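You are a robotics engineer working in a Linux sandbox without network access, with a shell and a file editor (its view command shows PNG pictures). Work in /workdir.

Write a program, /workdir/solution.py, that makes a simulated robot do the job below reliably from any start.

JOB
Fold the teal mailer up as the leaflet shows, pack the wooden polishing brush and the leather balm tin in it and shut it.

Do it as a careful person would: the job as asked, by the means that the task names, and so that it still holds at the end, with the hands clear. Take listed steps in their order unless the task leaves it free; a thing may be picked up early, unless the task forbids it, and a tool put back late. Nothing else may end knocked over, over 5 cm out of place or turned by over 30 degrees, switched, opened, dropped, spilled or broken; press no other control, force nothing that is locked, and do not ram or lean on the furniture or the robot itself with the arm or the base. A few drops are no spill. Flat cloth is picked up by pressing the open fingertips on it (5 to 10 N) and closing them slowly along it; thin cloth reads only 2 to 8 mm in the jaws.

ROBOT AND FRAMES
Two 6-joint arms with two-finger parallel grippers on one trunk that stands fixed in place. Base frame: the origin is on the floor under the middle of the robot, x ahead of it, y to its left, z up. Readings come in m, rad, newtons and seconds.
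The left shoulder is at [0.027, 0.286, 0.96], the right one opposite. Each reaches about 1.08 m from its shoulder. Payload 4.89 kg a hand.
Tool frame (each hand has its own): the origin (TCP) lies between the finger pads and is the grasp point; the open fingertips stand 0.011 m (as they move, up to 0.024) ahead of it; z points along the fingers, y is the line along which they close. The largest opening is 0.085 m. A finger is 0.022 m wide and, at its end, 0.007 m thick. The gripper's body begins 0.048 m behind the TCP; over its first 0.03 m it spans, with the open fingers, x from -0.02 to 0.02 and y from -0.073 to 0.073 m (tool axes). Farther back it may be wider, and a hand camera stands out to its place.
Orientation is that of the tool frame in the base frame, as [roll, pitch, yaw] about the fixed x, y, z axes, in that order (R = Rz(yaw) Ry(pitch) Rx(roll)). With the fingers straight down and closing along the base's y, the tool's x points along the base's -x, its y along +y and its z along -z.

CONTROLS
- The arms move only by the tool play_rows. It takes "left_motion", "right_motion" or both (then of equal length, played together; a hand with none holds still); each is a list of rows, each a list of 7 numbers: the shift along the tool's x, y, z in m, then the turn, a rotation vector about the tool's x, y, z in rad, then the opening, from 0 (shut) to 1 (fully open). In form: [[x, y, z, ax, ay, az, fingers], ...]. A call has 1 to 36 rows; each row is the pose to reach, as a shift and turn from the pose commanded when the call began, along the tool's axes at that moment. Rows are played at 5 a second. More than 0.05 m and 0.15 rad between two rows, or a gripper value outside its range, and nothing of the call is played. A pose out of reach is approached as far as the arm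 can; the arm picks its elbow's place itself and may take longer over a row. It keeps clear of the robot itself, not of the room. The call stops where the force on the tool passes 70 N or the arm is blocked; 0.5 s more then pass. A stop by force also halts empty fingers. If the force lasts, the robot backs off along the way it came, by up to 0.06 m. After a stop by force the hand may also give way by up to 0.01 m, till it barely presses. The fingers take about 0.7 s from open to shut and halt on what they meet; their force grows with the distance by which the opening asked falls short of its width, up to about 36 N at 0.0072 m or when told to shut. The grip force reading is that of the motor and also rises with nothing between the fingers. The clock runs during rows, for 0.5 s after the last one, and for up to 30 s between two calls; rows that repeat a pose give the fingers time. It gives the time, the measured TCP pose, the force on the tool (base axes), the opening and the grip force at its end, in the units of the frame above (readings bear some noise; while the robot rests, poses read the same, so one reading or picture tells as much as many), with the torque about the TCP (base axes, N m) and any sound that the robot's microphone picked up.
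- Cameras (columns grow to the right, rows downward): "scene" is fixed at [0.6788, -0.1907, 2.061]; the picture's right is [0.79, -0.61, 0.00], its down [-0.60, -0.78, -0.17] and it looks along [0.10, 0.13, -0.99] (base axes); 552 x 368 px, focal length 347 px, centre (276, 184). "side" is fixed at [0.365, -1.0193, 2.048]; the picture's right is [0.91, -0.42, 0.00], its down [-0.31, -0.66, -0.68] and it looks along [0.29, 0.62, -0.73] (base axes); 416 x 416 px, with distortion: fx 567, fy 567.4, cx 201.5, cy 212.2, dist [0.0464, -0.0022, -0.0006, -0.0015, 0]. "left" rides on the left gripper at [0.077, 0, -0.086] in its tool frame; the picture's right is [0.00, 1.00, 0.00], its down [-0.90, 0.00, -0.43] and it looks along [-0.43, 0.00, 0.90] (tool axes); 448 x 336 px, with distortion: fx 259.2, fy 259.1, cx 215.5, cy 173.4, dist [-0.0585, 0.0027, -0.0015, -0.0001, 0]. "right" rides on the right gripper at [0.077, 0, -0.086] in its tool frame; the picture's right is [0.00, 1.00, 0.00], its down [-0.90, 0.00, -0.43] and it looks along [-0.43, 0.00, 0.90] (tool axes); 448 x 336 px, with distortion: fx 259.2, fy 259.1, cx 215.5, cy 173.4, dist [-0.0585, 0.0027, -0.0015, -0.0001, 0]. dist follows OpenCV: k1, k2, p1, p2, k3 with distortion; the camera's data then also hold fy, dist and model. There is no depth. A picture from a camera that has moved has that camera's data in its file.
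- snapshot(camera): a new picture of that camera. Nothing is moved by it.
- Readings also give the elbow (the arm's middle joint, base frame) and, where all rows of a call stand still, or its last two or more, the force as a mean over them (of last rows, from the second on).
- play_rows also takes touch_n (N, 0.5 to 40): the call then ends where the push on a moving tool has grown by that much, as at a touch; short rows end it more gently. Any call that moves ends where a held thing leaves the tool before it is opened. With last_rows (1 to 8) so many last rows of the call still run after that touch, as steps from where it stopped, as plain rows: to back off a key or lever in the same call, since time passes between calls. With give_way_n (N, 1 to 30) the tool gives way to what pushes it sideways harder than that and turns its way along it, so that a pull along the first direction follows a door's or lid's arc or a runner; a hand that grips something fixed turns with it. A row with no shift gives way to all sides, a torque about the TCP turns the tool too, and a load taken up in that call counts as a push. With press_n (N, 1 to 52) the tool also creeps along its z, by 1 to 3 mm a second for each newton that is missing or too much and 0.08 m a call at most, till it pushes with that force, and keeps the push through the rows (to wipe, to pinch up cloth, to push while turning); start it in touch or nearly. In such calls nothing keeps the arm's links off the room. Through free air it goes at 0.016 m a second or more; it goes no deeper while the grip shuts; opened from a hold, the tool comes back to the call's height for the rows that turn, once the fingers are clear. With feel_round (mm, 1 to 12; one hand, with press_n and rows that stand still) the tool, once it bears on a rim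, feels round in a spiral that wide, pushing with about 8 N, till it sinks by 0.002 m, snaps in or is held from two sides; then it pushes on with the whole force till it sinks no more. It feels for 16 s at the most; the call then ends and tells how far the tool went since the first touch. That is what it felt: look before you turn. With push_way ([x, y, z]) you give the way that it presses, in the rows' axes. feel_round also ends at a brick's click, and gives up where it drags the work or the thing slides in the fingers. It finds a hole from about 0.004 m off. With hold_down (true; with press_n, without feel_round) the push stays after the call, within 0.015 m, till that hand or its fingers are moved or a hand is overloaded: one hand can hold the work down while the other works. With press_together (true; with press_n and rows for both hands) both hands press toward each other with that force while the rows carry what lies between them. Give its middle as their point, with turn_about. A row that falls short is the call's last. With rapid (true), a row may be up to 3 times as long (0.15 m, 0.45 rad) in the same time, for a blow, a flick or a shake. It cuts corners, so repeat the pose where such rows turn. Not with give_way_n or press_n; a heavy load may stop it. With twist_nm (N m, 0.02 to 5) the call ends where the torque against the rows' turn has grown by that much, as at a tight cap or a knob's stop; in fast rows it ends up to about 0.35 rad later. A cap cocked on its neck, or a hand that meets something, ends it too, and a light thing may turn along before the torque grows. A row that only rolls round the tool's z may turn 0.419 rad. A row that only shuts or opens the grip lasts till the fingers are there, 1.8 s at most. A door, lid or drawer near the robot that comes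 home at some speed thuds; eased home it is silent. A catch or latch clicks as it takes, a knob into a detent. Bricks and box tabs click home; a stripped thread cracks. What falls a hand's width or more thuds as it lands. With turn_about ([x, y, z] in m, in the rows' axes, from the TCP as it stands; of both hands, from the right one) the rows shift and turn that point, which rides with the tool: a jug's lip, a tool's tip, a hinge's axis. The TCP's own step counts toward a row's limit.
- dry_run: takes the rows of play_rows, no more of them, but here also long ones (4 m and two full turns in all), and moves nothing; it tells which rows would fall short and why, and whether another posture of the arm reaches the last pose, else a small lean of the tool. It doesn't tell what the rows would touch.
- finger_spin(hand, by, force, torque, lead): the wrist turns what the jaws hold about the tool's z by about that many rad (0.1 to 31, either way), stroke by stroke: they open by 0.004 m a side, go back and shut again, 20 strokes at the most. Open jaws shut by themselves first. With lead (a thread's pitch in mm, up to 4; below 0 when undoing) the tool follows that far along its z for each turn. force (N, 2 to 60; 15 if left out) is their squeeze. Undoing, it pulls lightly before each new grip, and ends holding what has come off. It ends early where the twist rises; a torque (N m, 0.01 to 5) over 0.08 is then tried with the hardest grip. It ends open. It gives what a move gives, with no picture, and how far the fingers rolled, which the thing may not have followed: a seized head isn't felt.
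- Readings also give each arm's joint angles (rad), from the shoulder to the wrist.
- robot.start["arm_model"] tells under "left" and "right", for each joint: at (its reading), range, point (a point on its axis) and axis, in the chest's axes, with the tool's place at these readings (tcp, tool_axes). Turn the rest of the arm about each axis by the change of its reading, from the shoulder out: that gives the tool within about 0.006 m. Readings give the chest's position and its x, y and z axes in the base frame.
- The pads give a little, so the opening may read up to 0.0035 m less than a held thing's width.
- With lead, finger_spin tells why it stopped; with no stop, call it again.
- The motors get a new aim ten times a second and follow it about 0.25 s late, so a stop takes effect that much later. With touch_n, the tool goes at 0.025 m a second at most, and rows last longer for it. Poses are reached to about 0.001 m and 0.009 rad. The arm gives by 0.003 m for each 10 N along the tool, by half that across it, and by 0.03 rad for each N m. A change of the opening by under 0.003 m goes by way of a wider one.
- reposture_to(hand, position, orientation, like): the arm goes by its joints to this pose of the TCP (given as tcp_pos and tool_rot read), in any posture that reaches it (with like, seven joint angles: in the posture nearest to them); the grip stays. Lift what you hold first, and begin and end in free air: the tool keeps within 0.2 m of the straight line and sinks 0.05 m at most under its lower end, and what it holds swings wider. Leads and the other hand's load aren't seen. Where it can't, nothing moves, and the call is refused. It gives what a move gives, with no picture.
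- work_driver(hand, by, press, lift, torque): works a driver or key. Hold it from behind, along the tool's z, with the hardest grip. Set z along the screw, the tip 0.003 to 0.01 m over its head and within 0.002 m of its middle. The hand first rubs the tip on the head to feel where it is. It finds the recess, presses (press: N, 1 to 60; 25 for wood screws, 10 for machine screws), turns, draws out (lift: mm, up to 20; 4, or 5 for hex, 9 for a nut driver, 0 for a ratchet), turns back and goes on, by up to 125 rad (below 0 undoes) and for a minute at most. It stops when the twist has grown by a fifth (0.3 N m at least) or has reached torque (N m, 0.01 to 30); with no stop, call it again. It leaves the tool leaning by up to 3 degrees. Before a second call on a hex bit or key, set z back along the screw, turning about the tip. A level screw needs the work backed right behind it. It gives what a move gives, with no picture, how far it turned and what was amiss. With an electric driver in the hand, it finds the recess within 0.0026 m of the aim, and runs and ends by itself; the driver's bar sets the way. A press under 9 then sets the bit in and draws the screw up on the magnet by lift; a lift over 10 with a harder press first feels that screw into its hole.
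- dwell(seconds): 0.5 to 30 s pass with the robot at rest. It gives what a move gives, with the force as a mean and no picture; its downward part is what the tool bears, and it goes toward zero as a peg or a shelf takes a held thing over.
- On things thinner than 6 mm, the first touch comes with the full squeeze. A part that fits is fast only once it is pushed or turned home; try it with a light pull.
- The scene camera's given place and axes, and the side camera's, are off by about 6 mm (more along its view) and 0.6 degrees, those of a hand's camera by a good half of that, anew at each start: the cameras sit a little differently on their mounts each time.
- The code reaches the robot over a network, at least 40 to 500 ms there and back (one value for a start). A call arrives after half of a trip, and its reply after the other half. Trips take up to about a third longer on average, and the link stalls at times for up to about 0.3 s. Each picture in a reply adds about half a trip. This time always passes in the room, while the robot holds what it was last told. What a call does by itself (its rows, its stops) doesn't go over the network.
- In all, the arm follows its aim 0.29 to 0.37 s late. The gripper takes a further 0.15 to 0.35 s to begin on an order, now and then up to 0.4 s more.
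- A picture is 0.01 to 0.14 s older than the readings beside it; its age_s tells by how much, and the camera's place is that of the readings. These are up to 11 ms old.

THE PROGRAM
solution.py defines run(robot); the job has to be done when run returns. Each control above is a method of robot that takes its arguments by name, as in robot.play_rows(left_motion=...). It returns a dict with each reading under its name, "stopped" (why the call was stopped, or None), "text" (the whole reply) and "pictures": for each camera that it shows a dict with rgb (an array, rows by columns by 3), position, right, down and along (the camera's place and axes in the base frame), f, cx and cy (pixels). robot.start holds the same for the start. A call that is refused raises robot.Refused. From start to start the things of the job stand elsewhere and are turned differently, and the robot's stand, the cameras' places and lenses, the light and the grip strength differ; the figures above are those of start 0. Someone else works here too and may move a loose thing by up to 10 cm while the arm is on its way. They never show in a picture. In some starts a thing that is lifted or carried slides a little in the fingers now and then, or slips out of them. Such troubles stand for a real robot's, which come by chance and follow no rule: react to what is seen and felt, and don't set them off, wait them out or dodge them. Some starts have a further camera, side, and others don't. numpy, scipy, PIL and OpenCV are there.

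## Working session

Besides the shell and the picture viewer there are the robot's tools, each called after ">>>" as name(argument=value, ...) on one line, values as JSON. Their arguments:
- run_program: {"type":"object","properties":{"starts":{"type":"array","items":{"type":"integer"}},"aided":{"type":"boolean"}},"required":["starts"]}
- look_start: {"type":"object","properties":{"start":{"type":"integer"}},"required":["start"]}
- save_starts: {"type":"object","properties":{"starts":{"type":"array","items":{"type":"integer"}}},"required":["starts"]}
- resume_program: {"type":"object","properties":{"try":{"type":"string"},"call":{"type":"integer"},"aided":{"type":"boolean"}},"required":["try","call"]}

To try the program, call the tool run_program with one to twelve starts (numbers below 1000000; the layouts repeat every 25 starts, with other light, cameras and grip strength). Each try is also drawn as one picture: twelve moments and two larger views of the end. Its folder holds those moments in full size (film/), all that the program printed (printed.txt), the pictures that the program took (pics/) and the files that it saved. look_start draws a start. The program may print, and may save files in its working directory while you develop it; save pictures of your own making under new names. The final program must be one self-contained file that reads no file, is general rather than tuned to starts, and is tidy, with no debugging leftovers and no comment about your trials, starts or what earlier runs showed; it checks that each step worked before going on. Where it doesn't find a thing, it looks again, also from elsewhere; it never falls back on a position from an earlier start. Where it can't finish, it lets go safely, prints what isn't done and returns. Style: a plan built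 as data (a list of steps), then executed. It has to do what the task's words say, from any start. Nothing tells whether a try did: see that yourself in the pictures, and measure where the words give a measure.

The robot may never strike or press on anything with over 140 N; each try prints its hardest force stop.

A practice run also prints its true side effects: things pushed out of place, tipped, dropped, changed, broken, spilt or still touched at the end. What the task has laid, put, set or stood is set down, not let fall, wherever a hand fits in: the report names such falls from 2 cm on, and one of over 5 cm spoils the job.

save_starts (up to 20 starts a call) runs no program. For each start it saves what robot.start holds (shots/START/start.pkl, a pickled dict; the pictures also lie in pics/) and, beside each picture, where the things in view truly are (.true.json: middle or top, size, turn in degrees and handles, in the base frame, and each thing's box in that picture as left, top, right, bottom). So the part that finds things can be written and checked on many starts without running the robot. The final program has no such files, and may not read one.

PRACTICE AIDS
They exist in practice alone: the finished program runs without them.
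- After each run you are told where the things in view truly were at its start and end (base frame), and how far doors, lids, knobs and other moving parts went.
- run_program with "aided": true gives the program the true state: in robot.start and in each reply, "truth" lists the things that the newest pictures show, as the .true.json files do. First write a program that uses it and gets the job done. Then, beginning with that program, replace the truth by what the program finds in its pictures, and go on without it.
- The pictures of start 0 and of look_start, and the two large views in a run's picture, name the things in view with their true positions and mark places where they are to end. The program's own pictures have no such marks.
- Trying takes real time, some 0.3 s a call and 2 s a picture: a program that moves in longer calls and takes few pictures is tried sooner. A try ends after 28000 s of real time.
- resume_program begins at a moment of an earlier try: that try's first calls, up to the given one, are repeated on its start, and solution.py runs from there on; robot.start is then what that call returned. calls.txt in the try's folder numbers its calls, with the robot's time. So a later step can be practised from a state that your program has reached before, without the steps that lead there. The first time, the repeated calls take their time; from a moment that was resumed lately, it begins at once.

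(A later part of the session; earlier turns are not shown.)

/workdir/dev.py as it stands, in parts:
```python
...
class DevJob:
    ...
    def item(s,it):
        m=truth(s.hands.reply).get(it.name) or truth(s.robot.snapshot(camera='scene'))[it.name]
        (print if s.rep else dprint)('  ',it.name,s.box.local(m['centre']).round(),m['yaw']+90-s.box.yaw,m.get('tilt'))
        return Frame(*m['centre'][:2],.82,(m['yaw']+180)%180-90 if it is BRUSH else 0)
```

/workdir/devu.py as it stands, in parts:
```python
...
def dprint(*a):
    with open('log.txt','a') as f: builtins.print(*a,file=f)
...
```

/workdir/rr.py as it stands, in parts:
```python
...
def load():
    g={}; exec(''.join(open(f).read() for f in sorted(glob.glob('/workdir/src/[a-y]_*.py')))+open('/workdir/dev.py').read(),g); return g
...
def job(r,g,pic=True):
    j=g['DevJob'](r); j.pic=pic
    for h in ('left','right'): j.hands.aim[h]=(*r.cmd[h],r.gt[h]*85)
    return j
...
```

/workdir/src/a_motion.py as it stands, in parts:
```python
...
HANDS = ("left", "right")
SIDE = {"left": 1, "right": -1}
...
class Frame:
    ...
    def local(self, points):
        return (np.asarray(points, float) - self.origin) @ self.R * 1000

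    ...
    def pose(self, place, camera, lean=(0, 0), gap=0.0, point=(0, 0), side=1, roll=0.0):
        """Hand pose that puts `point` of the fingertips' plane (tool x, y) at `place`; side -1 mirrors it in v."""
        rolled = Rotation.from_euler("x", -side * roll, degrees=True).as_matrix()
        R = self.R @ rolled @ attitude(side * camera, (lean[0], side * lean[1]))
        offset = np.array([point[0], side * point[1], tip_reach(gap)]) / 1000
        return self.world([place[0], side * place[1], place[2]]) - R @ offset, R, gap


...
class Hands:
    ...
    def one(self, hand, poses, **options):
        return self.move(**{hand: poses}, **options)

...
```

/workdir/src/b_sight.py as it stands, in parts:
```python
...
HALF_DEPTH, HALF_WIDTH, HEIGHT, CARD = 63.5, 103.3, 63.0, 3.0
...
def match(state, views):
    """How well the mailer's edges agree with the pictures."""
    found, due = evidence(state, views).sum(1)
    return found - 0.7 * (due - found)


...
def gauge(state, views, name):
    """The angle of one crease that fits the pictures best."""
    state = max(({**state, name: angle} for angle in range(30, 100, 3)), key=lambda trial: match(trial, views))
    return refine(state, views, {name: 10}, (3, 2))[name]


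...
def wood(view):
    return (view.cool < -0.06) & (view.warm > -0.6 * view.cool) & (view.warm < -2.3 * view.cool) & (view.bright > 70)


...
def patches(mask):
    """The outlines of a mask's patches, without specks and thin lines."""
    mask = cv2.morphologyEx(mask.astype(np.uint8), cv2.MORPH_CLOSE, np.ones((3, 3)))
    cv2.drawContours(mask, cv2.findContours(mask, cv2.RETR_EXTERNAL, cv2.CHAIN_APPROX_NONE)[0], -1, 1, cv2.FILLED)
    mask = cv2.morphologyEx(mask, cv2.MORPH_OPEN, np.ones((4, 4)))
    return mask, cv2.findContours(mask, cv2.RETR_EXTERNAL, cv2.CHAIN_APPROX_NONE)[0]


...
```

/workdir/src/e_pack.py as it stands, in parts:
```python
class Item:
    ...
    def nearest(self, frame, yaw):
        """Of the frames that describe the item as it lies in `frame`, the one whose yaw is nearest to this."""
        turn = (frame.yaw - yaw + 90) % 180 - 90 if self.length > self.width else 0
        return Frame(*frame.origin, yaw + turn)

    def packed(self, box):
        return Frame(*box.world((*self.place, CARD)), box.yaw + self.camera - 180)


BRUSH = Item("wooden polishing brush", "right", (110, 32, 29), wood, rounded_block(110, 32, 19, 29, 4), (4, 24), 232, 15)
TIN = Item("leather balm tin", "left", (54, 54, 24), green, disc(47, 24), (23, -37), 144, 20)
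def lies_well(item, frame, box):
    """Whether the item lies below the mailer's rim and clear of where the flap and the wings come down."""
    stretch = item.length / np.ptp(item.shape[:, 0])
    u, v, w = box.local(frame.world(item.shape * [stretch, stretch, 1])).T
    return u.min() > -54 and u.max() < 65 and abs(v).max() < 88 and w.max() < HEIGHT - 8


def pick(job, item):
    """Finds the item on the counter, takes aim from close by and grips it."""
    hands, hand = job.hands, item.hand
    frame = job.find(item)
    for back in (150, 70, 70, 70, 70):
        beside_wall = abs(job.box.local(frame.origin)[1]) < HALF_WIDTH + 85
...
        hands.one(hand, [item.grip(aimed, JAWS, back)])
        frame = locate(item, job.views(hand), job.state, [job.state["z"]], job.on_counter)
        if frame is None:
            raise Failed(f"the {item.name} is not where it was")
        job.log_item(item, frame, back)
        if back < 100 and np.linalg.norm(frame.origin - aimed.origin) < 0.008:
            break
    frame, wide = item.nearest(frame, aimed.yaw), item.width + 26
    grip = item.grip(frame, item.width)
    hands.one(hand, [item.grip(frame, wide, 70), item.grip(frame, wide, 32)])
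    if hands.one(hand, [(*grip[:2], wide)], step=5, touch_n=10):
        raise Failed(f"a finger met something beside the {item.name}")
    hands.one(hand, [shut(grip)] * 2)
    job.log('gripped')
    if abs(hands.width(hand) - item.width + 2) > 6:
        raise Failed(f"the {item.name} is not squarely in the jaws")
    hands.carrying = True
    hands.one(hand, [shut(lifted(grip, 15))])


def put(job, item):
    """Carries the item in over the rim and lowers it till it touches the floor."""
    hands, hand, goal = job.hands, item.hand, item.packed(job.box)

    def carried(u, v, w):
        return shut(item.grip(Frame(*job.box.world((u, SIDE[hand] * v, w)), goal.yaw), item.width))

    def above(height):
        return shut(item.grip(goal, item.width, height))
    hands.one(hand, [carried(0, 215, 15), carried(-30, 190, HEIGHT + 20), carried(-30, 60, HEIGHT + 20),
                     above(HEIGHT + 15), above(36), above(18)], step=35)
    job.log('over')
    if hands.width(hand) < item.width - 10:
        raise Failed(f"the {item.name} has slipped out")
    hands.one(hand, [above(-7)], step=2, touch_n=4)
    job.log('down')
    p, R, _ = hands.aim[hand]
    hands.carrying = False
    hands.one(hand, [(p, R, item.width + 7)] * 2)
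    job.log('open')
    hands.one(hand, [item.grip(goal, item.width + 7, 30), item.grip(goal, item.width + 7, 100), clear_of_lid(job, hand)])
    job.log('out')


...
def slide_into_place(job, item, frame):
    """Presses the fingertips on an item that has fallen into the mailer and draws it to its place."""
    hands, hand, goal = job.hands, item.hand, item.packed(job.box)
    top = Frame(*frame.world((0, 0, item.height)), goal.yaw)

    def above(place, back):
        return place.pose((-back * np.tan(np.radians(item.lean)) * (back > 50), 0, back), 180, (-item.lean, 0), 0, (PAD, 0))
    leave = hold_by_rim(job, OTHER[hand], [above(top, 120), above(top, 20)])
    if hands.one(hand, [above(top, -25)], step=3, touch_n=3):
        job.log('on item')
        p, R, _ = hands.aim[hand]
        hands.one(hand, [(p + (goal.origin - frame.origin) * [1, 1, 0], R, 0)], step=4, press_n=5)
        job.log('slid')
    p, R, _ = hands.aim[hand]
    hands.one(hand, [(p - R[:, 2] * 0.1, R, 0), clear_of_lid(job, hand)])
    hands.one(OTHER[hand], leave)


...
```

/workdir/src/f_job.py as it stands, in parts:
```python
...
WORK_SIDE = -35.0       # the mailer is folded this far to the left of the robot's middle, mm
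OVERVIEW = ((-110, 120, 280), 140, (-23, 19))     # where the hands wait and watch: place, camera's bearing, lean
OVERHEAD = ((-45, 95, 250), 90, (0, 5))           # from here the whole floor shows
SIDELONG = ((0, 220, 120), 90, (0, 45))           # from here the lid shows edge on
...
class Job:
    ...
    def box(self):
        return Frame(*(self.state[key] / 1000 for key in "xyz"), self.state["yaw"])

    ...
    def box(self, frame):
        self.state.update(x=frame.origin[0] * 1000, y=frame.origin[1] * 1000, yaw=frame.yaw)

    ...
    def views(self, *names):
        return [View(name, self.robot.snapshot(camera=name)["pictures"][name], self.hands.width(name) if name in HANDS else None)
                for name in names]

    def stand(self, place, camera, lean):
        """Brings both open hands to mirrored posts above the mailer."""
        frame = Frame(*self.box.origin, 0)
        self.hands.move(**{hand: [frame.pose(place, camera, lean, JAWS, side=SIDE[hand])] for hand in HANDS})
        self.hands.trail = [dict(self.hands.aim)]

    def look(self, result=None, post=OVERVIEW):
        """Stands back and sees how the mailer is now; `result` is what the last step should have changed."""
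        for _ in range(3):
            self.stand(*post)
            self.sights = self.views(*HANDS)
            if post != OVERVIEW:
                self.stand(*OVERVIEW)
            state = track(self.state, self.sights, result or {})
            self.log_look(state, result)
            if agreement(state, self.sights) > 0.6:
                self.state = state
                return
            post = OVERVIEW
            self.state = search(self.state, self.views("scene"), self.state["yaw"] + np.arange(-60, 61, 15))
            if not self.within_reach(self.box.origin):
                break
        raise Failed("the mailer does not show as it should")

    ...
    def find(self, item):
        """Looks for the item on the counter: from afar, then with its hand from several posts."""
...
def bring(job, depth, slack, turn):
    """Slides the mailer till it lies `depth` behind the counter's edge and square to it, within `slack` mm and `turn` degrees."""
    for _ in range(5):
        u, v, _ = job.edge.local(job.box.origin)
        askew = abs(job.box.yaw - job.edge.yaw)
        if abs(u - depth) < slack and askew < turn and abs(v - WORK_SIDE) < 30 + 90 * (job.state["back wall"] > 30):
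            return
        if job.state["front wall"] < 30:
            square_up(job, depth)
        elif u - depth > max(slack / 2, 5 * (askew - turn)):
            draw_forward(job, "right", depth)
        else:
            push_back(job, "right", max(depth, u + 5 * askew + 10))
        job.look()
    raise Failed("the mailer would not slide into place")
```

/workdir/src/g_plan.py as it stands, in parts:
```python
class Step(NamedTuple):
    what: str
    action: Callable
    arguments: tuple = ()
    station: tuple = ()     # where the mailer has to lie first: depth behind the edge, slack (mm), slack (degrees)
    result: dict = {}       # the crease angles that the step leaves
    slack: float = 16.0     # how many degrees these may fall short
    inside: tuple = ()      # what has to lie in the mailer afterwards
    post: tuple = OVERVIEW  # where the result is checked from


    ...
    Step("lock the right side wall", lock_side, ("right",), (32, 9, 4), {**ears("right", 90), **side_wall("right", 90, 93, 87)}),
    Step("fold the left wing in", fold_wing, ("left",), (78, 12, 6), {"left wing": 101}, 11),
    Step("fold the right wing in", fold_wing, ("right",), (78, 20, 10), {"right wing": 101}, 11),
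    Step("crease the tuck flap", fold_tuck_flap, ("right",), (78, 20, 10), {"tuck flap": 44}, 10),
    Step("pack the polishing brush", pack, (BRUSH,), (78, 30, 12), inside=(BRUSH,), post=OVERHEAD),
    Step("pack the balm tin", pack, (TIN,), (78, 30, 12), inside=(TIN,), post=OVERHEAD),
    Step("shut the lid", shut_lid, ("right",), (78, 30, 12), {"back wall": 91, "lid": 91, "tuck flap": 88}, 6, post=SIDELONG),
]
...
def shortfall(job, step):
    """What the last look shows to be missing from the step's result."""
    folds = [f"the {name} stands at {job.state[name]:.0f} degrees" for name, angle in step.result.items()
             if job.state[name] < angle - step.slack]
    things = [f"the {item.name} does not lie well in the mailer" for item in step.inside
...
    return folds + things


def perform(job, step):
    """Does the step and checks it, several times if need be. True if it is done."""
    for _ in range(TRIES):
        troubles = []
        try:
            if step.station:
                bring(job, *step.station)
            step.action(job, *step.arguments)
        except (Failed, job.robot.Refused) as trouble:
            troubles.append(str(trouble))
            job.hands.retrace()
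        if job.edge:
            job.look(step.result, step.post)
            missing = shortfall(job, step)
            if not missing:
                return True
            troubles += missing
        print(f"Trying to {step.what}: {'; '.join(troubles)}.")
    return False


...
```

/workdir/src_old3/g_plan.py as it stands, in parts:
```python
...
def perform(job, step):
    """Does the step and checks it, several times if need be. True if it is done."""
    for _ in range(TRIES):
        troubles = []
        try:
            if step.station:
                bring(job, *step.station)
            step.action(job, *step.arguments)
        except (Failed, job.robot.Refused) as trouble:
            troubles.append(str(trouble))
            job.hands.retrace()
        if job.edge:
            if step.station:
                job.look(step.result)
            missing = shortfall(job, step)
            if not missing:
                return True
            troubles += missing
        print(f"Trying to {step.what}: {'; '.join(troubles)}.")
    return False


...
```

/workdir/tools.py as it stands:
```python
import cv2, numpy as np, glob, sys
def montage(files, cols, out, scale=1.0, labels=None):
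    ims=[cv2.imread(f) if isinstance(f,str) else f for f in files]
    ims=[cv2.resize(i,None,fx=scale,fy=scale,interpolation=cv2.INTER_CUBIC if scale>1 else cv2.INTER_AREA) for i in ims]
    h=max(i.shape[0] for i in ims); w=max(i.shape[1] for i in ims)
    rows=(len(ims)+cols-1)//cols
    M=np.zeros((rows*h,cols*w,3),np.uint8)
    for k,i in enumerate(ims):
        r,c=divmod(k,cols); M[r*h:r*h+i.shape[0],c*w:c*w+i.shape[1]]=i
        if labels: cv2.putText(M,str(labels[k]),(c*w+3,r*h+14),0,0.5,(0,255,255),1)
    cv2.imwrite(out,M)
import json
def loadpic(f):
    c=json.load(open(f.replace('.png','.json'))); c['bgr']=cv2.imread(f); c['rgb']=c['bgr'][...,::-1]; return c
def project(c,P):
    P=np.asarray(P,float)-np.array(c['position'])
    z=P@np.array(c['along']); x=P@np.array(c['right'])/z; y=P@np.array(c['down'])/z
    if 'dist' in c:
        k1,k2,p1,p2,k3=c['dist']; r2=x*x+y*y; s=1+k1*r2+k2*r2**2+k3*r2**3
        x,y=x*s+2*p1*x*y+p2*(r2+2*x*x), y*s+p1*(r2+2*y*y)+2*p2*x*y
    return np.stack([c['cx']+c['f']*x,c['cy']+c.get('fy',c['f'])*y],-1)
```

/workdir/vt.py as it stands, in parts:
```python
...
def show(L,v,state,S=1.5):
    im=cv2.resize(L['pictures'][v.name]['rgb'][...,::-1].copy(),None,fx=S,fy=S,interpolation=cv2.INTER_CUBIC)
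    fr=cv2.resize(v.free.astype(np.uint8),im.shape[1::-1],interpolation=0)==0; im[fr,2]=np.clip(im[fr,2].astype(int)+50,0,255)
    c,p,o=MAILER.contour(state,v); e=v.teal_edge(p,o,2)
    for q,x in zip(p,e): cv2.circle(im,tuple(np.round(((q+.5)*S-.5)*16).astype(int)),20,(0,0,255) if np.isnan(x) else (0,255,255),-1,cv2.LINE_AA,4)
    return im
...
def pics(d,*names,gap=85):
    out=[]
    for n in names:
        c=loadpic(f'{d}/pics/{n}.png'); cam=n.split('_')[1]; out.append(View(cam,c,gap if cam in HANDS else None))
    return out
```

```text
truly, at the start (base frame, m): teal mailer middle [0.736, -0.09, 0.821], turned -80.0 degrees; wooden polishing brush middle [0.766, -0.374, 0.834], turned -77.0 degrees; teal mailer inside top [0.74, -0.09, 0.823], turned -80.0 degrees; leather balm tin middle [0.784, 0.266, 0.832], turned -101.0 degrees; teal mailer left inner wall middle [0.7, 0.111, 0.821], turned to 0.0 degrees (shut 90.0, open 0.0); teal mailer left wall top middle [0.706, 0.077, 0.821], turned to 0.0 degrees (shut 90.0, open 0.0); teal mailer left front ear middle [0.621, 0.02, 0.821], turned to -0.0 degrees (shut 90.0, open 0.0); teal mailer left outer wall middle [0.713, 0.042, 0.821], turned to 0.0 degrees (shut 90.0, open 0.0); teal mailer left back ear middle [0.806, 0.053, 0.821], turned to 0.0 degrees (shut 90.0, open 0.0); teal mailer right front ear middle [0.666, -0.234, 0.821], turned to -0.0 degrees (shut 90.0, open 0.0); teal mailer front wall middle [0.643, -0.107, 0.821], turned to 0.0 degrees (shut 90.0, open 0.0); teal mailer right inner wall middle [0.772, -0.291, 0.821], turned to 0.0 degrees (shut 90.0, open 0.0); teal mailer left lid wing middle [0.904, 0.057, 0.821], turned to 0.0 degrees (shut 90.0, open 0.0); teal mailer right wall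 top middle [0.766, -0.258, 0.821], turned to 0.0 degrees (shut 90.0, open 0.0); teal mailer right outer wall middle [0.76, -0.223, 0.821], turned to 0.0 degrees (shut 90.0, open 0.0); teal mailer back wall middle [0.83, -0.074, 0.821], turned to -0.0 degrees (shut 90.0, open 0.0)
truly, at the end (base frame, m): teal mailer middle [0.674, -0.042, 0.821], turned -89.0 degrees; wooden polishing brush middle [0.678, -0.186, 0.867], turned 24.0 degrees; teal mailer inside top [0.678, -0.042, 0.823], turned -89.0 degrees; leather balm tin middle [0.784, 0.266, 0.832], turned -101.0 degrees; teal mailer tuck flap middle [0.735, -0.041, 1.03], turned to 44.1 degrees (shut 90.0, open 0.0); teal mailer left lid wing middle [0.724, 0.046, 0.95], turned to 101.1 degrees (shut 90.0, open 0.0); teal mailer right lid wing middle [0.725, -0.129, 0.95], turned to 101.2 degrees (shut 90.0, open 0.0); teal mailer right wall top middle [0.675, -0.142, 0.884], turned to 92.5 degrees (shut 90.0, open 0.0); teal mailer left wall top middle [0.673, 0.059, 0.884], turned to 91.3 degrees (shut 90.0, open 0.0); teal mailer right front ear middle [0.637, -0.142, 0.854], turned to 89.5 degrees (shut 90.0, open 0.0); teal mailer left front ear middle [0.635, 0.058, 0.854], turned to 89.5 degrees (shut 90.0, open 0.0); teal mailer lid middle [0.747, -0.041, 0.947], turned to -1.1 degrees (shut 90.0, open 0.0); teal mailer right outer wall middle [0.675, -0.145, 0.853], turned to 89.5 degrees (shut 90.0, open 0.0); teal mailer left outer wall middle [0.673, 0.062, 0.853], turned to 89.5 degrees (shut 90.0, open 0.0); teal mailer right inner wall middle [0.675, -0.138, 0.853], turned to 86.9 degrees (shut 90.0, open 0.0); teal mailer left inner wall middle [0.673, 0.055, 0.853], turned to 88.1 degrees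 (shut 90.0, open 0.0)
truly, parts that move: teal mailer left inner wall turns from 90 (shut) to 0 (open) degrees: 0 at the start, 0 to 108.7 on the way, 88.1 at the end; teal mailer left wall top turns from 90 (shut) to 0 (open) degrees: 0 at the start, 0 to 98.2 on the way, 91.3 at the end; teal mailer left front ear turns from 90 (shut) to 0 (open) degrees: -0 at the start, -2.2 to 157.4 on the way, 89.5 at the end; teal mailer left outer wall turns from 90 (shut) to 0 (open) degrees: 0 at the start, 0 to 95.7 on the way, 89.5 at the end; teal mailer left back ear turns from 90 (shut) to 0 (open) degrees: 0 at the start, -8.3 to 150.2 on the way, 89.5 at the end; teal mailer right front ear turns from 90 (shut) to 0 (open) degrees: -0 at the start, -2.2 to 155.5 on the way, 89.5 at the end; teal mailer front wall turns from 90 (shut) to 0 (open) degrees: 0 at the start, -4.7 to 135.5 on the way, 86 at the end; teal mailer right inner wall turns from 90 (shut) to 0 (open) degrees: 0 at the start, 0 to 109.3 on the way, 86.9 at the end
Trying to pack the polishing brush: injected; the wooden polishing brush does not lie well in the mailer.
Trying to pack the polishing brush: the wooden polishing brush is not where it was; the wooden polishing brush does not lie well in the mailer.
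Trying to pack the polishing brush: the wooden polishing brush is not where it was; the wooden polishing brush does not lie well in the mailer.
Trying to pack the polishing brush: the wooden polishing brush is not where it was; the wooden polishing brush does not lie well in the mailer.
Not done: pack the polishing brush, pack the balm tin, shut the lid.

start 22: the program ran to its end; ended at 469 s after 223 calls; force stops 0; side effects: none; picture: runs/034_start22/film.png
truly, at the start (base frame, m): teal mailer middle [0.758, -0.075, 0.821], turned -113.0 degrees; wooden polishing brush middle [0.837, -0.382, 0.834], turned -87.0 degrees; teal mailer inside top [0.762, -0.077, 0.823], turned -113.0 degrees; leather balm tin middle [0.785, 0.274, 0.832], turned -92.0 degrees; teal mailer right inner wall middle [0.677, -0.262, 0.821], turned to 0.0 degrees (shut 90.0, open 0.0); teal mailer right wall top middle [0.691, -0.231, 0.821], turned to 0.0 degrees (shut 90.0, open 0.0); teal mailer right outer wall middle [0.705, -0.199, 0.821], turned to 0.0 degrees (shut 90.0, open 0.0); teal mailer right back ear middle [0.794, -0.23, 0.821], turned to 0.0 degrees (shut 90.0, open 0.0); teal mailer right front ear middle [0.621, -0.156, 0.821], turned to -0.0 degrees (shut 90.0, open 0.0); teal mailer left front ear middle [0.723, 0.081, 0.821], turned to -0.0 degrees (shut 90.0, open 0.0); yellow polishing cloth middle [0.741, -0.625, 0.842]; teal mailer right lid wing middle [0.888, -0.257, 0.821], turned to 0.0 degrees (shut 90.0, open 0.0); teal mailer front wall middle [0.671, -0.037, 0.821], turned to 0.0 degrees (shut 90.0, open 0.0); teal mailer back wall middle [0.846, -0.113, 0.821], turned to -0.0 degrees (shut 90.0, open 0.0); teal mailer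 left inner wall middle [0.839, 0.112, 0.821], turned to 0.0 degrees (shut 90.0, open 0.0); teal mailer left wall top middle [0.826, 0.081, 0.821], turned to 0.0 degrees (shut 90.0, open 0.0)
truly, at the end (base frame, m): teal mailer middle [0.779, -0.028, 0.821], turned -63.0 degrees; wooden polishing brush middle [0.772, -0.006, 0.837], turned -10.0 degrees; teal mailer inside top [0.782, -0.026, 0.823], turned -63.0 degrees; leather balm tin middle [0.812, -0.061, 0.835], turned -100.0 degrees; teal mailer left lid wing middle [0.769, 0.066, 0.942], turned to 100.7 degrees (shut 90.0, open 0.0); teal mailer tuck flap middle [0.795, -0.02, 1.016], turned to 57.3 degrees (shut 90.0, open 0.0); teal mailer left wall top middle [0.733, 0.061, 0.884], turned to 90.6 degrees (shut 90.0, open 0.0); teal mailer left front ear middle [0.701, 0.045, 0.852], turned to 89.6 degrees (shut 90.0, open 0.0); teal mailer left outer wall middle [0.731, 0.064, 0.853], turned to 89.5 degrees (shut 90.0, open 0.0); teal mailer left inner wall middle [0.735, 0.058, 0.853], turned to 88.8 degrees (shut 90.0, open 0.0); teal mailer front wall middle [0.721, -0.057, 0.853], turned to 88.7 degrees (shut 90.0, open 0.0); teal mailer lid middle [0.829, -0.002, 0.945], turned to 16.9 degrees (shut 90.0, open 0.0); teal mailer left back ear middle [0.767, 0.079, 0.854], turned to 89.5 degrees (shut 90.0, open 0.0); teal mailer right lid wing middle [0.849, -0.09, 0.942], turned to 100.9 degrees (shut 90.0, open 0.0); teal mailer right front ear middle [0.793, -0.133, 0.852], turned to 89.6 degrees (shut 90.0, open 0.0); teal mailer right wall top middle [0.825, -0.117, 0.884], turned to 92.2 degrees (shut 90.0, open 0.0)
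truly, parts that move: teal mailer right inner wall turns from 90 (shut) to 0 (open) degrees: 0 at the start, 0 to 110.5 on the way, 87.1 at the end; teal mailer right wall top turns from 90 (shut) to 0 (open) degrees: 0 at the start, 0 to 98.5 on the way, 92.2 at the end; teal mailer right outer wall turns from 90 (shut) to 0 (open) degrees: 0 at the start, 0 to 90.4 on the way, 89.5 at the end; teal mailer right back ear turns from 90 (shut) to 0 (open) degrees: 0 at the start, -0.7 to 151.3 on the way, 89.5 at the end; teal mailer right front ear turns from 90 (shut) to 0 (open) degrees: -0 at the start, -2.1 to 153.7 on the way, 89.6 at the end; teal mailer left front ear turns from 90 (shut) to 0 (open) degrees: -0 at the start, -2.1 to 156.2 on the way, 89.6 at the end; teal mailer right lid wing turns from 90 (shut) to 0 (open) degrees: 0 at the start, -0.9 to 172 on the way, 100.9 at the end; teal mailer front wall turns from 90 (shut) to 0 (open) degrees: 0 at the start, -4.7 to 135.4 on the way, 88.7 at the end
Trying to pack the polishing brush: injected; the wooden polishing brush does not lie well in the mailer.
Trying to pack the balm tin: stopped in row 8 (left hand): the held thing left the tool; the leather balm tin does not lie well in the mailer.
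The mailer is folded, packed and shut.
```

```bash
cd /workdir; for s in 22 5; do echo "=== $s"; grep -A22 -B2 "INJECT lid" runs/034_start$s/log.txt | cut -c1-250 ; done; for s in 0 1 5 7 9 12 19 21 22; do echo "== $s"; grep -E "INJECT drop|packed|on item|^slid t=[3-9]..|left the tool" runs/034_start$s/log.txt | cut -c1-140 | sed 's/wooden polishing //; s/leather balm //; s/, .size.*//' | uniq | head -9; done
```

```text
=== 22
left_grasp_force: 33.3
left_joint angles: [0.18, 0.508, 0.0, 1.655, 2.2 [-3.  0. 15.] [-1.  0. -0.]
INJECT lid t=459 L [-3, 0, 15] R [-1, 0, 0] l[0, 0, 6] w 0 0  TRUE [1, 0, 1],-0 F=89 B=85 T=43 lfe=90 lbe=90 lw=101 low=90 lwt=93 liw=87 rw=101 rwt=92
== look19 t=469 778,-27,27.4 a=0.77 F=90 B=85 L=94 T=88 lfe=90 lbe=90 lw=101 low=89 lwt=94 liw=87 rfe=90 rbe=90 rw=100 row=91 rwt=94 riw=87  TRUE [107, 15, 1],26 F=89 L=17 T=57 lfe=90 lbe=90 lw=101 low=90 lwt=91 liw=89 rfe=90 rw=101 rwt=92
=== 5
left_grasp_force: 30.1
left_joint angles: [0.182, 0.497, 0.0, 1.616, 2.1 [ 0. -1. -1.] [-0.  0.  0.]
INJECT lid t=448 L [0, -1, -1] R [0, 0, 0] w 0 0  TRUE [1, 0, 1],-0 F=86 B=86 T=44 lfe=90 lbe=90 lw=101 low=90 lwt=91 liw=89 rw=101 rwt=93
== look20 t=459 762,-32,5.6 a=0.88 F=87 B=84 L=14 T=55 lfe=90 lbe=90 lw=105 low=87 lwt=89 liw=86 rfe=90 rbe=90 rw=101 row=90 rwt=89 riw=86  TRUE [90, 13, 1],6 F=86 L=13 T=57 lfe=90 lw=101 low=90 lwt=91 liw=89 rfe=90 rw=101 row=90 rwt=92
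== look21 t=474 691,-28,-1.2 a=0.94 F=82 B=82 L=22 T=65 lfe=90 lbe=90 lw=102 low=90 lwt=89 liw=86 rfe=90 rbe=90 rw=101 row=90 rwt=89 riw=86  TRUE [21, 3, 1],-1 F=83 L=20 T=67 lfe=90 lw=101 lwt=72 liw=107 rfe=90 rw=101 row=90 rwt=72 riw=107
   STOP t: 477.6
left_tcp_pos: [0.6832, 0.0912, 0.9671]
left_tool_rot: [3.14, 0.435, 1.548]
left_contact_force: [1.0, 0.1, -1.1]
left_wrist_torque: [-0.03, -0.01, 0.03]
left_width: 0.0
left_grasp_force: 23.5
left_joint angles: [0.145, 0.471, 0.0, 1.517, 2.04 [ 1.  0. -1.] [1. 0. 0.]
above t=482 L [0, 0, 0] R [0, 0, 0] w 0 80  TRUE [0, 0, 1],0 F=83 B=83 L=20 T=67 lfe=90 lbe=90 lw=101 low=90 lwt=72 liw=107 rw=101 rwt=72
lid t=484 L [0, -1, 2] R [0, -2, 3] r[-3, 4, 1] w 0 65  TRUE [0, 0, 1],0 F=83 B=83 L=41 T=81 lfe=90 lbe=90 lw=101 low=90 lwt=72 liw=107 rw=101 rwt=72
lid t=486 L [0, 0, 0] R [0, 2, 4] r[-2, 3, 1] w 0 45  TRUE [2, 0, 1],0 F=83 B=86 L=59 T=112 lfe=90 lbe=90 lw=101 low=90 lwt=72 liw=107 rw=101 rwt=72
lid t=488 L [0, 0, 0] R [0, 0, 2] r[-2, 2, 1] w 0 46  TRUE [6, 0, 1],0 F=83 B=87 L=72 T=99 lfe=90 lbe=90 lw=101 low=90 lwt=72 liw=107 rw=101 rwt=72
lid t=489 L [0, -1, 0] R [2, 0, 2] r[0, 3, 2] w 0 52  TRUE [6, 0, 1],0 F=83 B=87 L=79 T=92 lfe=90 lbe=90 lw=101 low=90 lwt=72 liw=107 rw=101 rwt=72
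lid t=491 L [0, 0, 0] R [0, 0, 3] r[1, 2, 3] w 0 71  TRUE [5, 0, 1],0 F=83 B=87 L=95 T=84 lfe=90 lbe=90 lw=101 low=90 lwt=72 liw=107 rw=101 rwt=72
rel t=496 L [0, 0, 0] R [1, 0, 0] w 0 71  TRUE [5, 0, 1],0 F=83 L=95 T=84 lfe=90 lbe=90 lw=101 low=90 lwt=72 liw=107 rfe=90 rw=101 rwt=72
== look22 t=502 695,-28,-1.4 a=0.81 F=86 B=87 L=92 T=88 lfe=90 lbe=90 lw=102 low=89 lwt=89 liw=86 rfe=90 rbe=90 rw=101 row=89 rwt=89 riw=86  TRUE [5, 0, 1],0 F=83 L=95 lfe=90 lw=101 low=90 lwt=72 liw=107 rfe=90 rw=101 row=90 rwt=72 riw=107
== 0
slid t=50 L [0, 0, -1] R [3, 0, 5] r[0, -2, 2] w 0 0  TRUE [4, -2, 2],-2 
   STOP stopped in row 2 (right hand): the held thing left the tool; the commanded pose is now the measured one [0. 0. 0.] [-0.  1. -0.]
   packed brush None TRUE ([92.0, -309.0, 14.0], {'size': [0.032, 0.11, 0.029], 'yaw': -117.0, 'tilt': 0})
INJECT drop brush 0.51 [-31. -95. 121.]
   packed brush ([-47.0, -36.0, 53.0], 86) TRUE ([-46.0, -49.0, 46.0], {'size': [0.032, 0.11, 0.029], 'yaw': 1.0, 'tilt': 3
   packed brush ([-47.0, -35.0, 53.0], 87) TRUE ([-47.0, -49.0, 46.0], {'size': [0.032, 0.11, 0.029], 'yaw': 1.0, 'tilt': 3
   packed brush ([-47.0, -35.0, 53.0], 86) TRUE ([-47.0, -49.0, 46.0], {'size': [0.032, 0.11, 0.029], 'yaw': 1.0, 'tilt': 3
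   packed brush ([-47.0, -36.0, 53.0], 87) TRUE ([-47.0, -49.0, 46.0], {'size': [0.032, 0.11, 0.029], 'yaw': 1.0, 'tilt': 3
== 1
slid t=40 L [5, -2, 8] R [-1, -1, -1] l[3, -3, 2] w 0 0  TRUE [6, -2, 2],1 
   STOP stopped in row 2 (right hand): the held thing left the tool; the commanded pose is now the measured one [-0.  0. -0.] [ 1. -0. -0.]
   packed brush None TRUE ([163.0, -307.0, 14.0], {'size': [0.032, 0.11, 0.029], 'yaw': -106.0, 'tilt': 0})
INJECT drop brush 0.17 [ -29. -145.  121.]
   packed brush None TRUE ([-8.0, -134.0, 16.0], {'size': [0.032, 0.11, 0.029], 'yaw': -78.0, 'tilt': 90})
   packed brush ([-1.0, -48.0, 3.0], 32) TRUE ([-1.0, -50.0, 17.0], {'size': [0.032, 0.11, 0.029], 'yaw': -63.0, 'tilt': 0}
on item t=462 L [0, 0, 1] R [0, 0, 0] w 0 0  TRUE [6, -4, 1],3 F=87 lfe=90 lbe=90 lw=101 low=90 lwt=91 liw=88 rfe=90 rbe=90 row=90 rwt=91 ri
slid t=467 L [0, 0, 2] R [0, 0, 0] w 0 0  TRUE [6, -4, 1],3 F=87 B=85 lfe=90 lbe=90 lw=101 low=90 lwt=91 liw=88 row=90 rwt=91 riw=88
   packed brush ([10.0, -10.0, 3.0], 34) TRUE ([11.0, -11.0, 17.0], {'size': [0.032, 0.11, 0.029], 'yaw': -57.0, 'tilt': 0}
== 5
slid t=39 L [0, 0, 0] R [4, 2, 8] r[0, 0, 2] w 0 0  TRUE [0, 2, 2],0 
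   STOP stopped in row 2 (right hand): the held thing left the tool; the commanded pose is now the measured one [-0.  0. -0.] [-1. -0. -1.]
   STOP stopped in row 9 (right hand): the held thing left the tool; the commanded pose is now the measured one [-1.  2.  2.] [-0. -2. -1.]
   packed brush None TRUE ([147.0, -320.0, 14.0], {'size': [0.032, 0.11, 0.029], 'yaw': -117.0, 'tilt': 0})
INJECT drop brush 0.04 [ -29. -164.  122.]
   packed brush None TRUE ([-28.0, -164.0, 14.0], {'size': [0.032, 0.11, 0.029], 'yaw': -38.0, 'tilt': 0})
   packed brush ([3.0, 25.0, 3.0], 53) TRUE ([3.0, 24.0, 17.0], {'size': [0.032, 0.11, 0.029], 'yaw': -37.0, 'tilt': 0})
   packed tin None TRUE ([125.0, 365.0, 12.0], {'size': [0.054, 0.054, 0.024], 'yaw': -118.0, 'tilt': 0})
INJECT drop tin 0.44 [-36. 110. 113.]
== 7
slid t=35 L [-1, 0, 0] R [3, -3, 5] r[1, 0, 2] w 0 0  TRUE [6, 0, 2],-2 
   STOP stopped in row 2 (right hand): the held thing left the tool; the commanded pose is now the measured one [-0.  0. -1.] [-0.  0.  0.]
   packed brush None TRUE ([92.0, -337.0, 14.0], {'size': [0.032, 0.11, 0.029], 'yaw': -62.0, 'tilt': 0})
INJECT drop brush 0.29 [ -30. -126.  121.]
   packed brush None TRUE ([34.0, -156.0, 16.0], {'size': [0.032, 0.11, 0.029], 'yaw': -98.0, 'tilt': 90})
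   packed brush ([-6.0, 22.0, 3.0], 53) TRUE ([-1.0, 20.0, 19.0], {'size': [0.032, 0.11, 0.029], 'yaw': 143.0, 'tilt': 90})
   packed tin None TRUE ([117.0, 361.0, 12.0], {'size': [0.054, 0.054, 0.024], 'yaw': -100.0, 'tilt': 0})
   packed tin None TRUE ([67.0, 318.0, 12.0], {'size': [0.054, 0.054, 0.024], 'yaw': -100.0, 'tilt': 0})
INJECT drop tin 0.63 [-36.  82. 112.]
== 9
slid t=37 L [-1, 2, 0] R [3, -2, 5] r[0, -1, 2] w 0 0  TRUE [5, -1, 2],-2 
   STOP stopped in row 2 (right hand): the held thing left the tool; the commanded pose is now the measured one [-0.  1.  1.] [0. 0. 0.]
   packed brush None TRUE ([108.0, -328.0, 14.0], {'size': [0.032, 0.11, 0.029], 'yaw': -78.0, 'tilt': 0})
INJECT drop brush 0.56 [-30. -87. 121.]
   packed brush ([-39.0, -50.0, 63.0], 61) TRUE ([-35.0, -71.0, 53.0], {'size': [0.032, 0.11, 0.029], 'yaw': -17.0, 'tilt':
   packed brush ([-38.0, -49.0, 63.0], 61) TRUE ([-35.0, -70.0, 53.0], {'size': [0.032, 0.11, 0.029], 'yaw': -16.0, 'tilt':
   packed brush ([-39.0, -49.0, 63.0], 61) TRUE ([-35.0, -70.0, 53.0], {'size': [0.032, 0.11, 0.029], 'yaw': -15.0, 'tilt':
   packed brush ([-40.0, -47.0, 63.0], 62) TRUE ([-35.0, -69.0, 53.0], {'size': [0.032, 0.11, 0.029], 'yaw': -12.0, 'tilt':
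== 12
slid t=38 L [0, 0, 0] R [0, 1, 2] r[0, 1, 2] w 0 0  TRUE [3, 1, 2],-1 
   STOP stopped in row 2 (right hand): the held thing left the tool; the commanded pose is now the measured one [0. 1. 0.] [-1.  0. -0.]
   packed brush None TRUE ([58.0, -259.0, 14.0], {'size': [0.032, 0.11, 0.029], 'yaw': -98.0, 'tilt': 0})
INJECT drop brush 0.36 [ -30. -117.  121.]
   packed brush None TRUE ([9.0, -187.0, 14.0], {'size': [0.032, 0.11, 0.029], 'yaw': 101.0, 'tilt': 180})
   packed brush None TRUE ([10.0, -187.0, 14.0], {'size': [0.032, 0.11, 0.029], 'yaw': 101.0, 'tilt': 180})
== 19
slid t=35 L [2, -1, 3] R [-1, 0, 0] l[0, 0, 2] w 0 0  TRUE [0, -2, 2],0 
   STOP stopped in row 2 (right hand): the held thing left the tool; the commanded pose is now the measured one [ 1. -1.  1.] [ 0. -0.  1.]
   packed brush None TRUE ([134.0, -312.0, 14.0], {'size': [0.032, 0.11, 0.029], 'yaw': -95.0, 'tilt': 0})
INJECT drop brush 0.29 [ -31. -126.  121.]
   packed brush None TRUE ([37.0, -150.0, 16.0], {'size': [0.032, 0.11, 0.029], 'yaw': -79.0, 'tilt': 90})
   packed brush None TRUE ([37.0, -152.0, 16.0], {'size': [0.032, 0.11, 0.029], 'yaw': -79.0, 'tilt': 90})
   packed brush None TRUE ([37.0, -153.0, 16.0], {'size': [0.032, 0.11, 0.029], 'yaw': -79.0, 'tilt': 90})
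== 21
slid t=33 L [0, 2, 1] R [3, -2, 4] r[-1, -1, 2] w 0 0  TRUE [5, 0, 2],-2 
   STOP stopped in row 2 (right hand): the held thing left the tool; the commanded pose is now the measured one [0. 0. 0.] [-0.  0. -0.]
   packed brush None TRUE ([88.0, -333.0, 14.0], {'size': [0.032, 0.11, 0.029], 'yaw': -77.0, 'tilt': 0})
INJECT drop brush 0.43 [ -30. -106.  121.]
   packed brush None TRUE ([3.0, -144.0, 47.0], {'size': [0.032, 0.11, 0.029], 'yaw': 24.0, 'tilt': 45})
== 22
slid t=36 L [3, -1, 6] R [0, -2, 0] l[0, 0, 2] w 0 0  TRUE [3, 1, 2],1 
   STOP stopped in row 2 (right hand): the held thing left the tool; the commanded pose is now the measured one [-1.  0. -1.] [-0.  0. -0.]
   packed brush None TRUE ([155.0, -340.0, 14.0], {'size': [0.032, 0.11, 0.029], 'yaw': -87.0, 'tilt': 0})
INJECT drop brush 0.04 [ -30. -164.  120.]
   packed brush None TRUE ([-28.0, -169.0, 14.0], {'size': [0.032, 0.11, 0.029], 'yaw': -38.0, 'tilt': 0})
   packed brush ([3.0, 26.0, 3.0], 52) TRUE ([5.0, 25.0, 17.0], {'size': [0.032, 0.11, 0.029], 'yaw': -37.0, 'tilt': 0})
   packed tin None TRUE ([120.0, 317.0, 12.0], {'size': [0.054, 0.054, 0.024], 'yaw': -92.0, 'tilt': 0})
   STOP stopped in row 8 (left hand): the held thing left the tool; the commanded pose is now the measured one [ 0.  0. -0.] [-1.  0. -0.]
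   packed tin None TRUE ([81.0, 269.0, 12.0], {'size': [0.054, 0.054, 0.024], 'yaw': -84.0, 'tilt': 0})
```

```bash
cd /workdir; grep "packed leather" runs/034_start7/log.txt | tail -1; cat > t28.py <<'E'
from vt import *
import os
ims=[]
for s,k in ((7,-6),(12,-5),(19,-5),(21,-5),(9,-1),(0,-1)):
    d=f'runs/034_start{s}/pics'
    fs=sorted(f for f in os.listdir(d) if f.endswith('png'))
    print(s,fs[-9:])
for s,n in ((7,-1),(12,-3),(19,-3),(21,-3),(9,-1),(0,-1)):
    d=f'runs/034_start{s}/pics'
    fs=sorted(f for f in os.listdir(d) if f.endswith('png'))
    ims.append(cv2.imread(f'{d}/{fs[n]}'))
cv2.imwrite('v/a.png',np.vstack([np.hstack(ims[:3]),np.hstack(ims[3:])]))
E
python3 t28.py
```

```text
   packed leather balm tin None TRUE ([-26.0, 50.0, 15.0], {'size': [0.054, 0.054, 0.024], 'yaw': 153.0, 'tilt': 180})
7 ['283_left.png', '284_right.png', '286_scene.png', '288_left.png', '290_left.png', '292_left.png', '294_left.png', '298_left.png', '299_right.png']
12 ['213_right.png', '215_scene.png', '217_right.png', '220_left.png', '221_right.png', '223_scene.png', '225_right.png', '228_left.png', '229_right.png']
19 ['230_right.png', '236_left.png', '237_right.png', '240_scene.png', '242_right.png', '244_right.png', '246_right.png', '252_left.png', '253_right.png']
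21 ['216_right.png', '218_scene.png', '220_right.png', '224_left.png', '225_right.png', '227_scene.png', '229_right.png', '233_left.png', '234_right.png']
9 ['198_right.png', '208_left.png', '209_right.png', '219_left.png', '220_right.png', '230_left.png', '231_right.png', '241_left.png', '242_right.png']
0 ['200_right.png', '210_left.png', '211_right.png', '221_left.png', '222_right.png', '232_left.png', '233_right.png', '241_left.png', '242_right.png']
```

View /workdir/v/a.png

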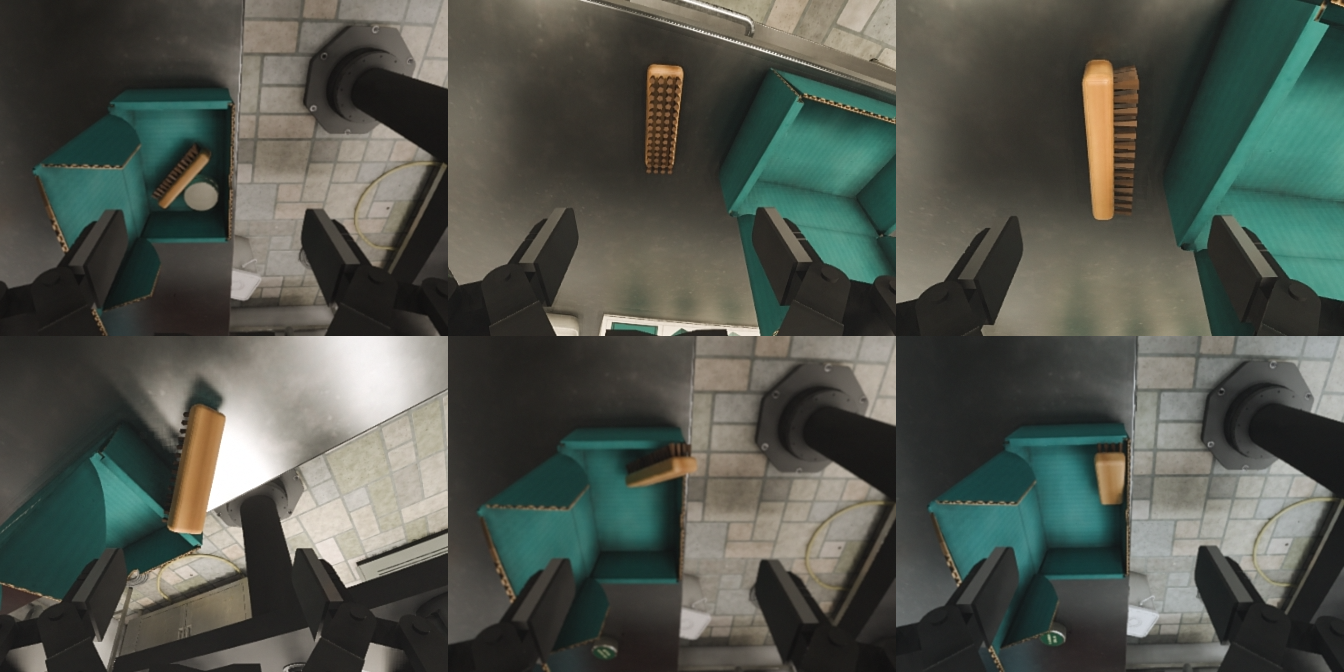

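```bash
cd /workdir; python3 - <<'E'
def sub(f,a,b):
    s=open(f).read(); assert s.count(a)==1,(f,a,s.count(a)); open(f,'w').write(s.replace(a,b))
sub('src/f_job.py','''    def look(self, result=None, post=OVERVIEW):''','''    def peer(self, post):
        """Takes pictures from this post, then stands back."""
        self.stand(*post)
        self.sights = self.views(*HANDS)
        if post != OVERVIEW:
            self.stand(*OVERVIEW)

    def look(self, result=None):''')
sub('src/f_job.py','''            self.stand(*post)
            self.sights = self.views(*HANDS)
            if post != OVERVIEW:
                self.stand(*OVERVIEW)
            state = track''','''            self.peer(OVERVIEW)
            state = track''')
sub('src/f_job.py','''            post = OVERVIEW
''','')
sub('src/f_job.py','''abs(v - WORK_SIDE) < 30 + 90 * (job.state["back wall"] > 30):''','''(abs(v - WORK_SIDE) < 30 or job.state["back wall"] > 30):''')
sub('src/g_plan.py','''    inside: tuple = ()      # what has to lie in the mailer afterwards
    post: tuple = OVERVIEW  # where the result is checked from
''','''    check: Callable = None  # a closer look, with the same arguments; it returns what is amiss
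''')
sub('src/g_plan.py','(BRUSH,), (78, 30, 12), inside=(BRUSH,), post=OVERHEAD)','(BRUSH,), (100, 35, 15), check=check_packed)')
sub('src/g_plan.py','(TIN,), (78, 30, 12), inside=(TIN,), post=OVERHEAD)','(TIN,), (100, 35, 15), check=check_packed)')
sub('src/g_plan.py','''(78, 30, 12), {"back wall": 91, "lid": 91, "tuck flap": 88}, 6, post=SIDELONG),''','''(100, 45, 25), {"back wall": 91, "lid": 91, "tuck flap": 88}, check=check_lid),''')
sub('src/g_plan.py','(78, 12, 6)','(100, 12, 6)')
s=open('src/g_plan.py').read().replace('(78, 20, 10)','(100, 25, 12)'); open('src/g_plan.py','w').write(s)
sub('src/g_plan.py','''    things = [f"the {item.name} does not lie well in the mailer" for item in step.inside
              for frame in [job.packed(item)] if frame is None or not lies_well(item, frame, job.box)]
    return folds + things
''','''    return folds or (step.check(job, *step.arguments) if step.check else [])
''')
sub('src/g_plan.py','job.look(step.result, step.post)','job.look(step.result)')
open('src/d_lid.py','a').write('''

def check_lid(job, _hand):
    job.peer(SIDELONG)
    job.state["lid"] = gauge(job.state, job.sights, "lid")
    ajar = 180 - job.state["back wall"] - job.state["lid"]
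    dprint('   ajar', round(ajar, 1))
    return [f"the lid stands {ajar:.0f} degrees ajar"] if ajar > 5 else []
''')
open('src/e_pack.py','a').write('''

def check_packed(job, item):
    job.peer(OVERHEAD)
    frame = job.packed(item)
    return [] if frame and lies_well(item, frame, job.box) else [f"the {item.name} does not lie well in the mailer"]
''')
sub('src/e_pack.py','''    frame = job.find(item)
    for back in (150, 70, 70, 70, 70):
        beside_wall = abs(job.box.local(frame.origin)[1]) < HALF_WIDTH + 85
        aimed = item.nearest(frame, job.box.yaw - 75 * SIDE[hand] * beside_wall)
''','''    frame = job.find(item)
    u, v, _ = job.box.local(frame.origin)
    if abs(u) < HALF_DEPTH + 70 and abs(v) < HALF_WIDTH + 75:
        shove_aside(job, "right" if v > 0 else "left")
        frame = job.find(item)
    for back in (150, 70, 70, 70, 70):
        aimed = item.nearest(frame, job.edge.yaw)
''')
sub('src/e_pack.py','''def pick(job, item):''','''def shove_aside(job, hand):
    """Draws the mailer toward this hand's side by the inside of its wall, away from a thing that lies against it."""
    job.hands.one(hand, [job.box.pose((-8, v, w), 180, (-20, 0), side=SIDE[hand])
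                         for v, w in ((60, 170), (60, 48), (85, 48), (160, 48), (140, 52), (140, 170))], step=20)
    job.look()


def pick(job, item):''')
sub('src/e_pack.py','''carried(-30, 190, HEIGHT + 20), carried(-30, 60, HEIGHT + 20),
                     above(HEIGHT + 15), above(36), above(18)], step=35)''','''carried(-30, 190, HEIGHT + 18), carried(-30, 60, HEIGHT + 18),
                     above(HEIGHT + 12), above(36), above(18)])''')
sub('src/e_pack.py','''    if hands.one(hand, [above(top, -25)], step=3, touch_n=3):''','''    if hands.one(hand, [above(top, CARD + 15 - job.box.local(top.origin)[2])], step=4, touch_n=3):''')
E
cat > t29.py <<'E'
from vt import *
import os
def last_state(d): return pickle.load(open(sorted(glob.glob(d+'/state*.pkl'))[-1],'rb'))['state']
d='runs/034_start12'; st=last_state(d); v=pics(d,'225_right')[0]
m=wood(v)
out=[m.astype(np.uint8)*255, patches(m)[0]*255]
x=(v.cool<-0.06)&(v.warm>-0.4*v.cool)&(v.warm<-2.3*v.cool)&(v.bright>25)
out+=[x.astype(np.uint8)*255,patches(x)[0]*255]
d='runs/034_start19'; v2=pics(d,'246_right')[0]
m=wood(v2); x=(v2.cool<-0.06)&(v2.warm>-0.4*v2.cool)&(v2.warm<-2.3*v2.cool)&(v2.bright>25)
o2=[m.astype(np.uint8)*255, patches(m)[0]*255,x.astype(np.uint8)*255,patches(x)[0]*255]
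cv2.imwrite('v/a.png',cv2.resize(np.vstack([np.hstack(out),np.hstack(o2)]),None,fx=.7,fy=.7))
d='runs/034_start5'; fs=sorted(f[:-4] for f in os.listdir(d+'/pics') if f.endswith('png'))[-2:]
st=last_state(d); vs=pics(d,*fs); print(gauge(st,vs,'lid'),st['back wall'],[(a,round(match({**st,'lid':a},vs))) for a in range(78,102,3)])
ims=[show({'pictures':{v.name:loadpic(f'{d}/pics/{n}.png')}},v,st,1.4) for v,n in zip(vs,fs)]
a=cv2.imread('v/a.png'); b=np.hstack(ims); cv2.imwrite('v/a.png',np.vstack([a[:,:1254],b[:,:1254]]))
E
python3 t29.py
```

```text
92.78104723475089 87.44893714986802 [(78, 37), (81, 38), (84, 46), (87, 79), (90, 139), (93, 141), (96, 145), (99, 137)]
```

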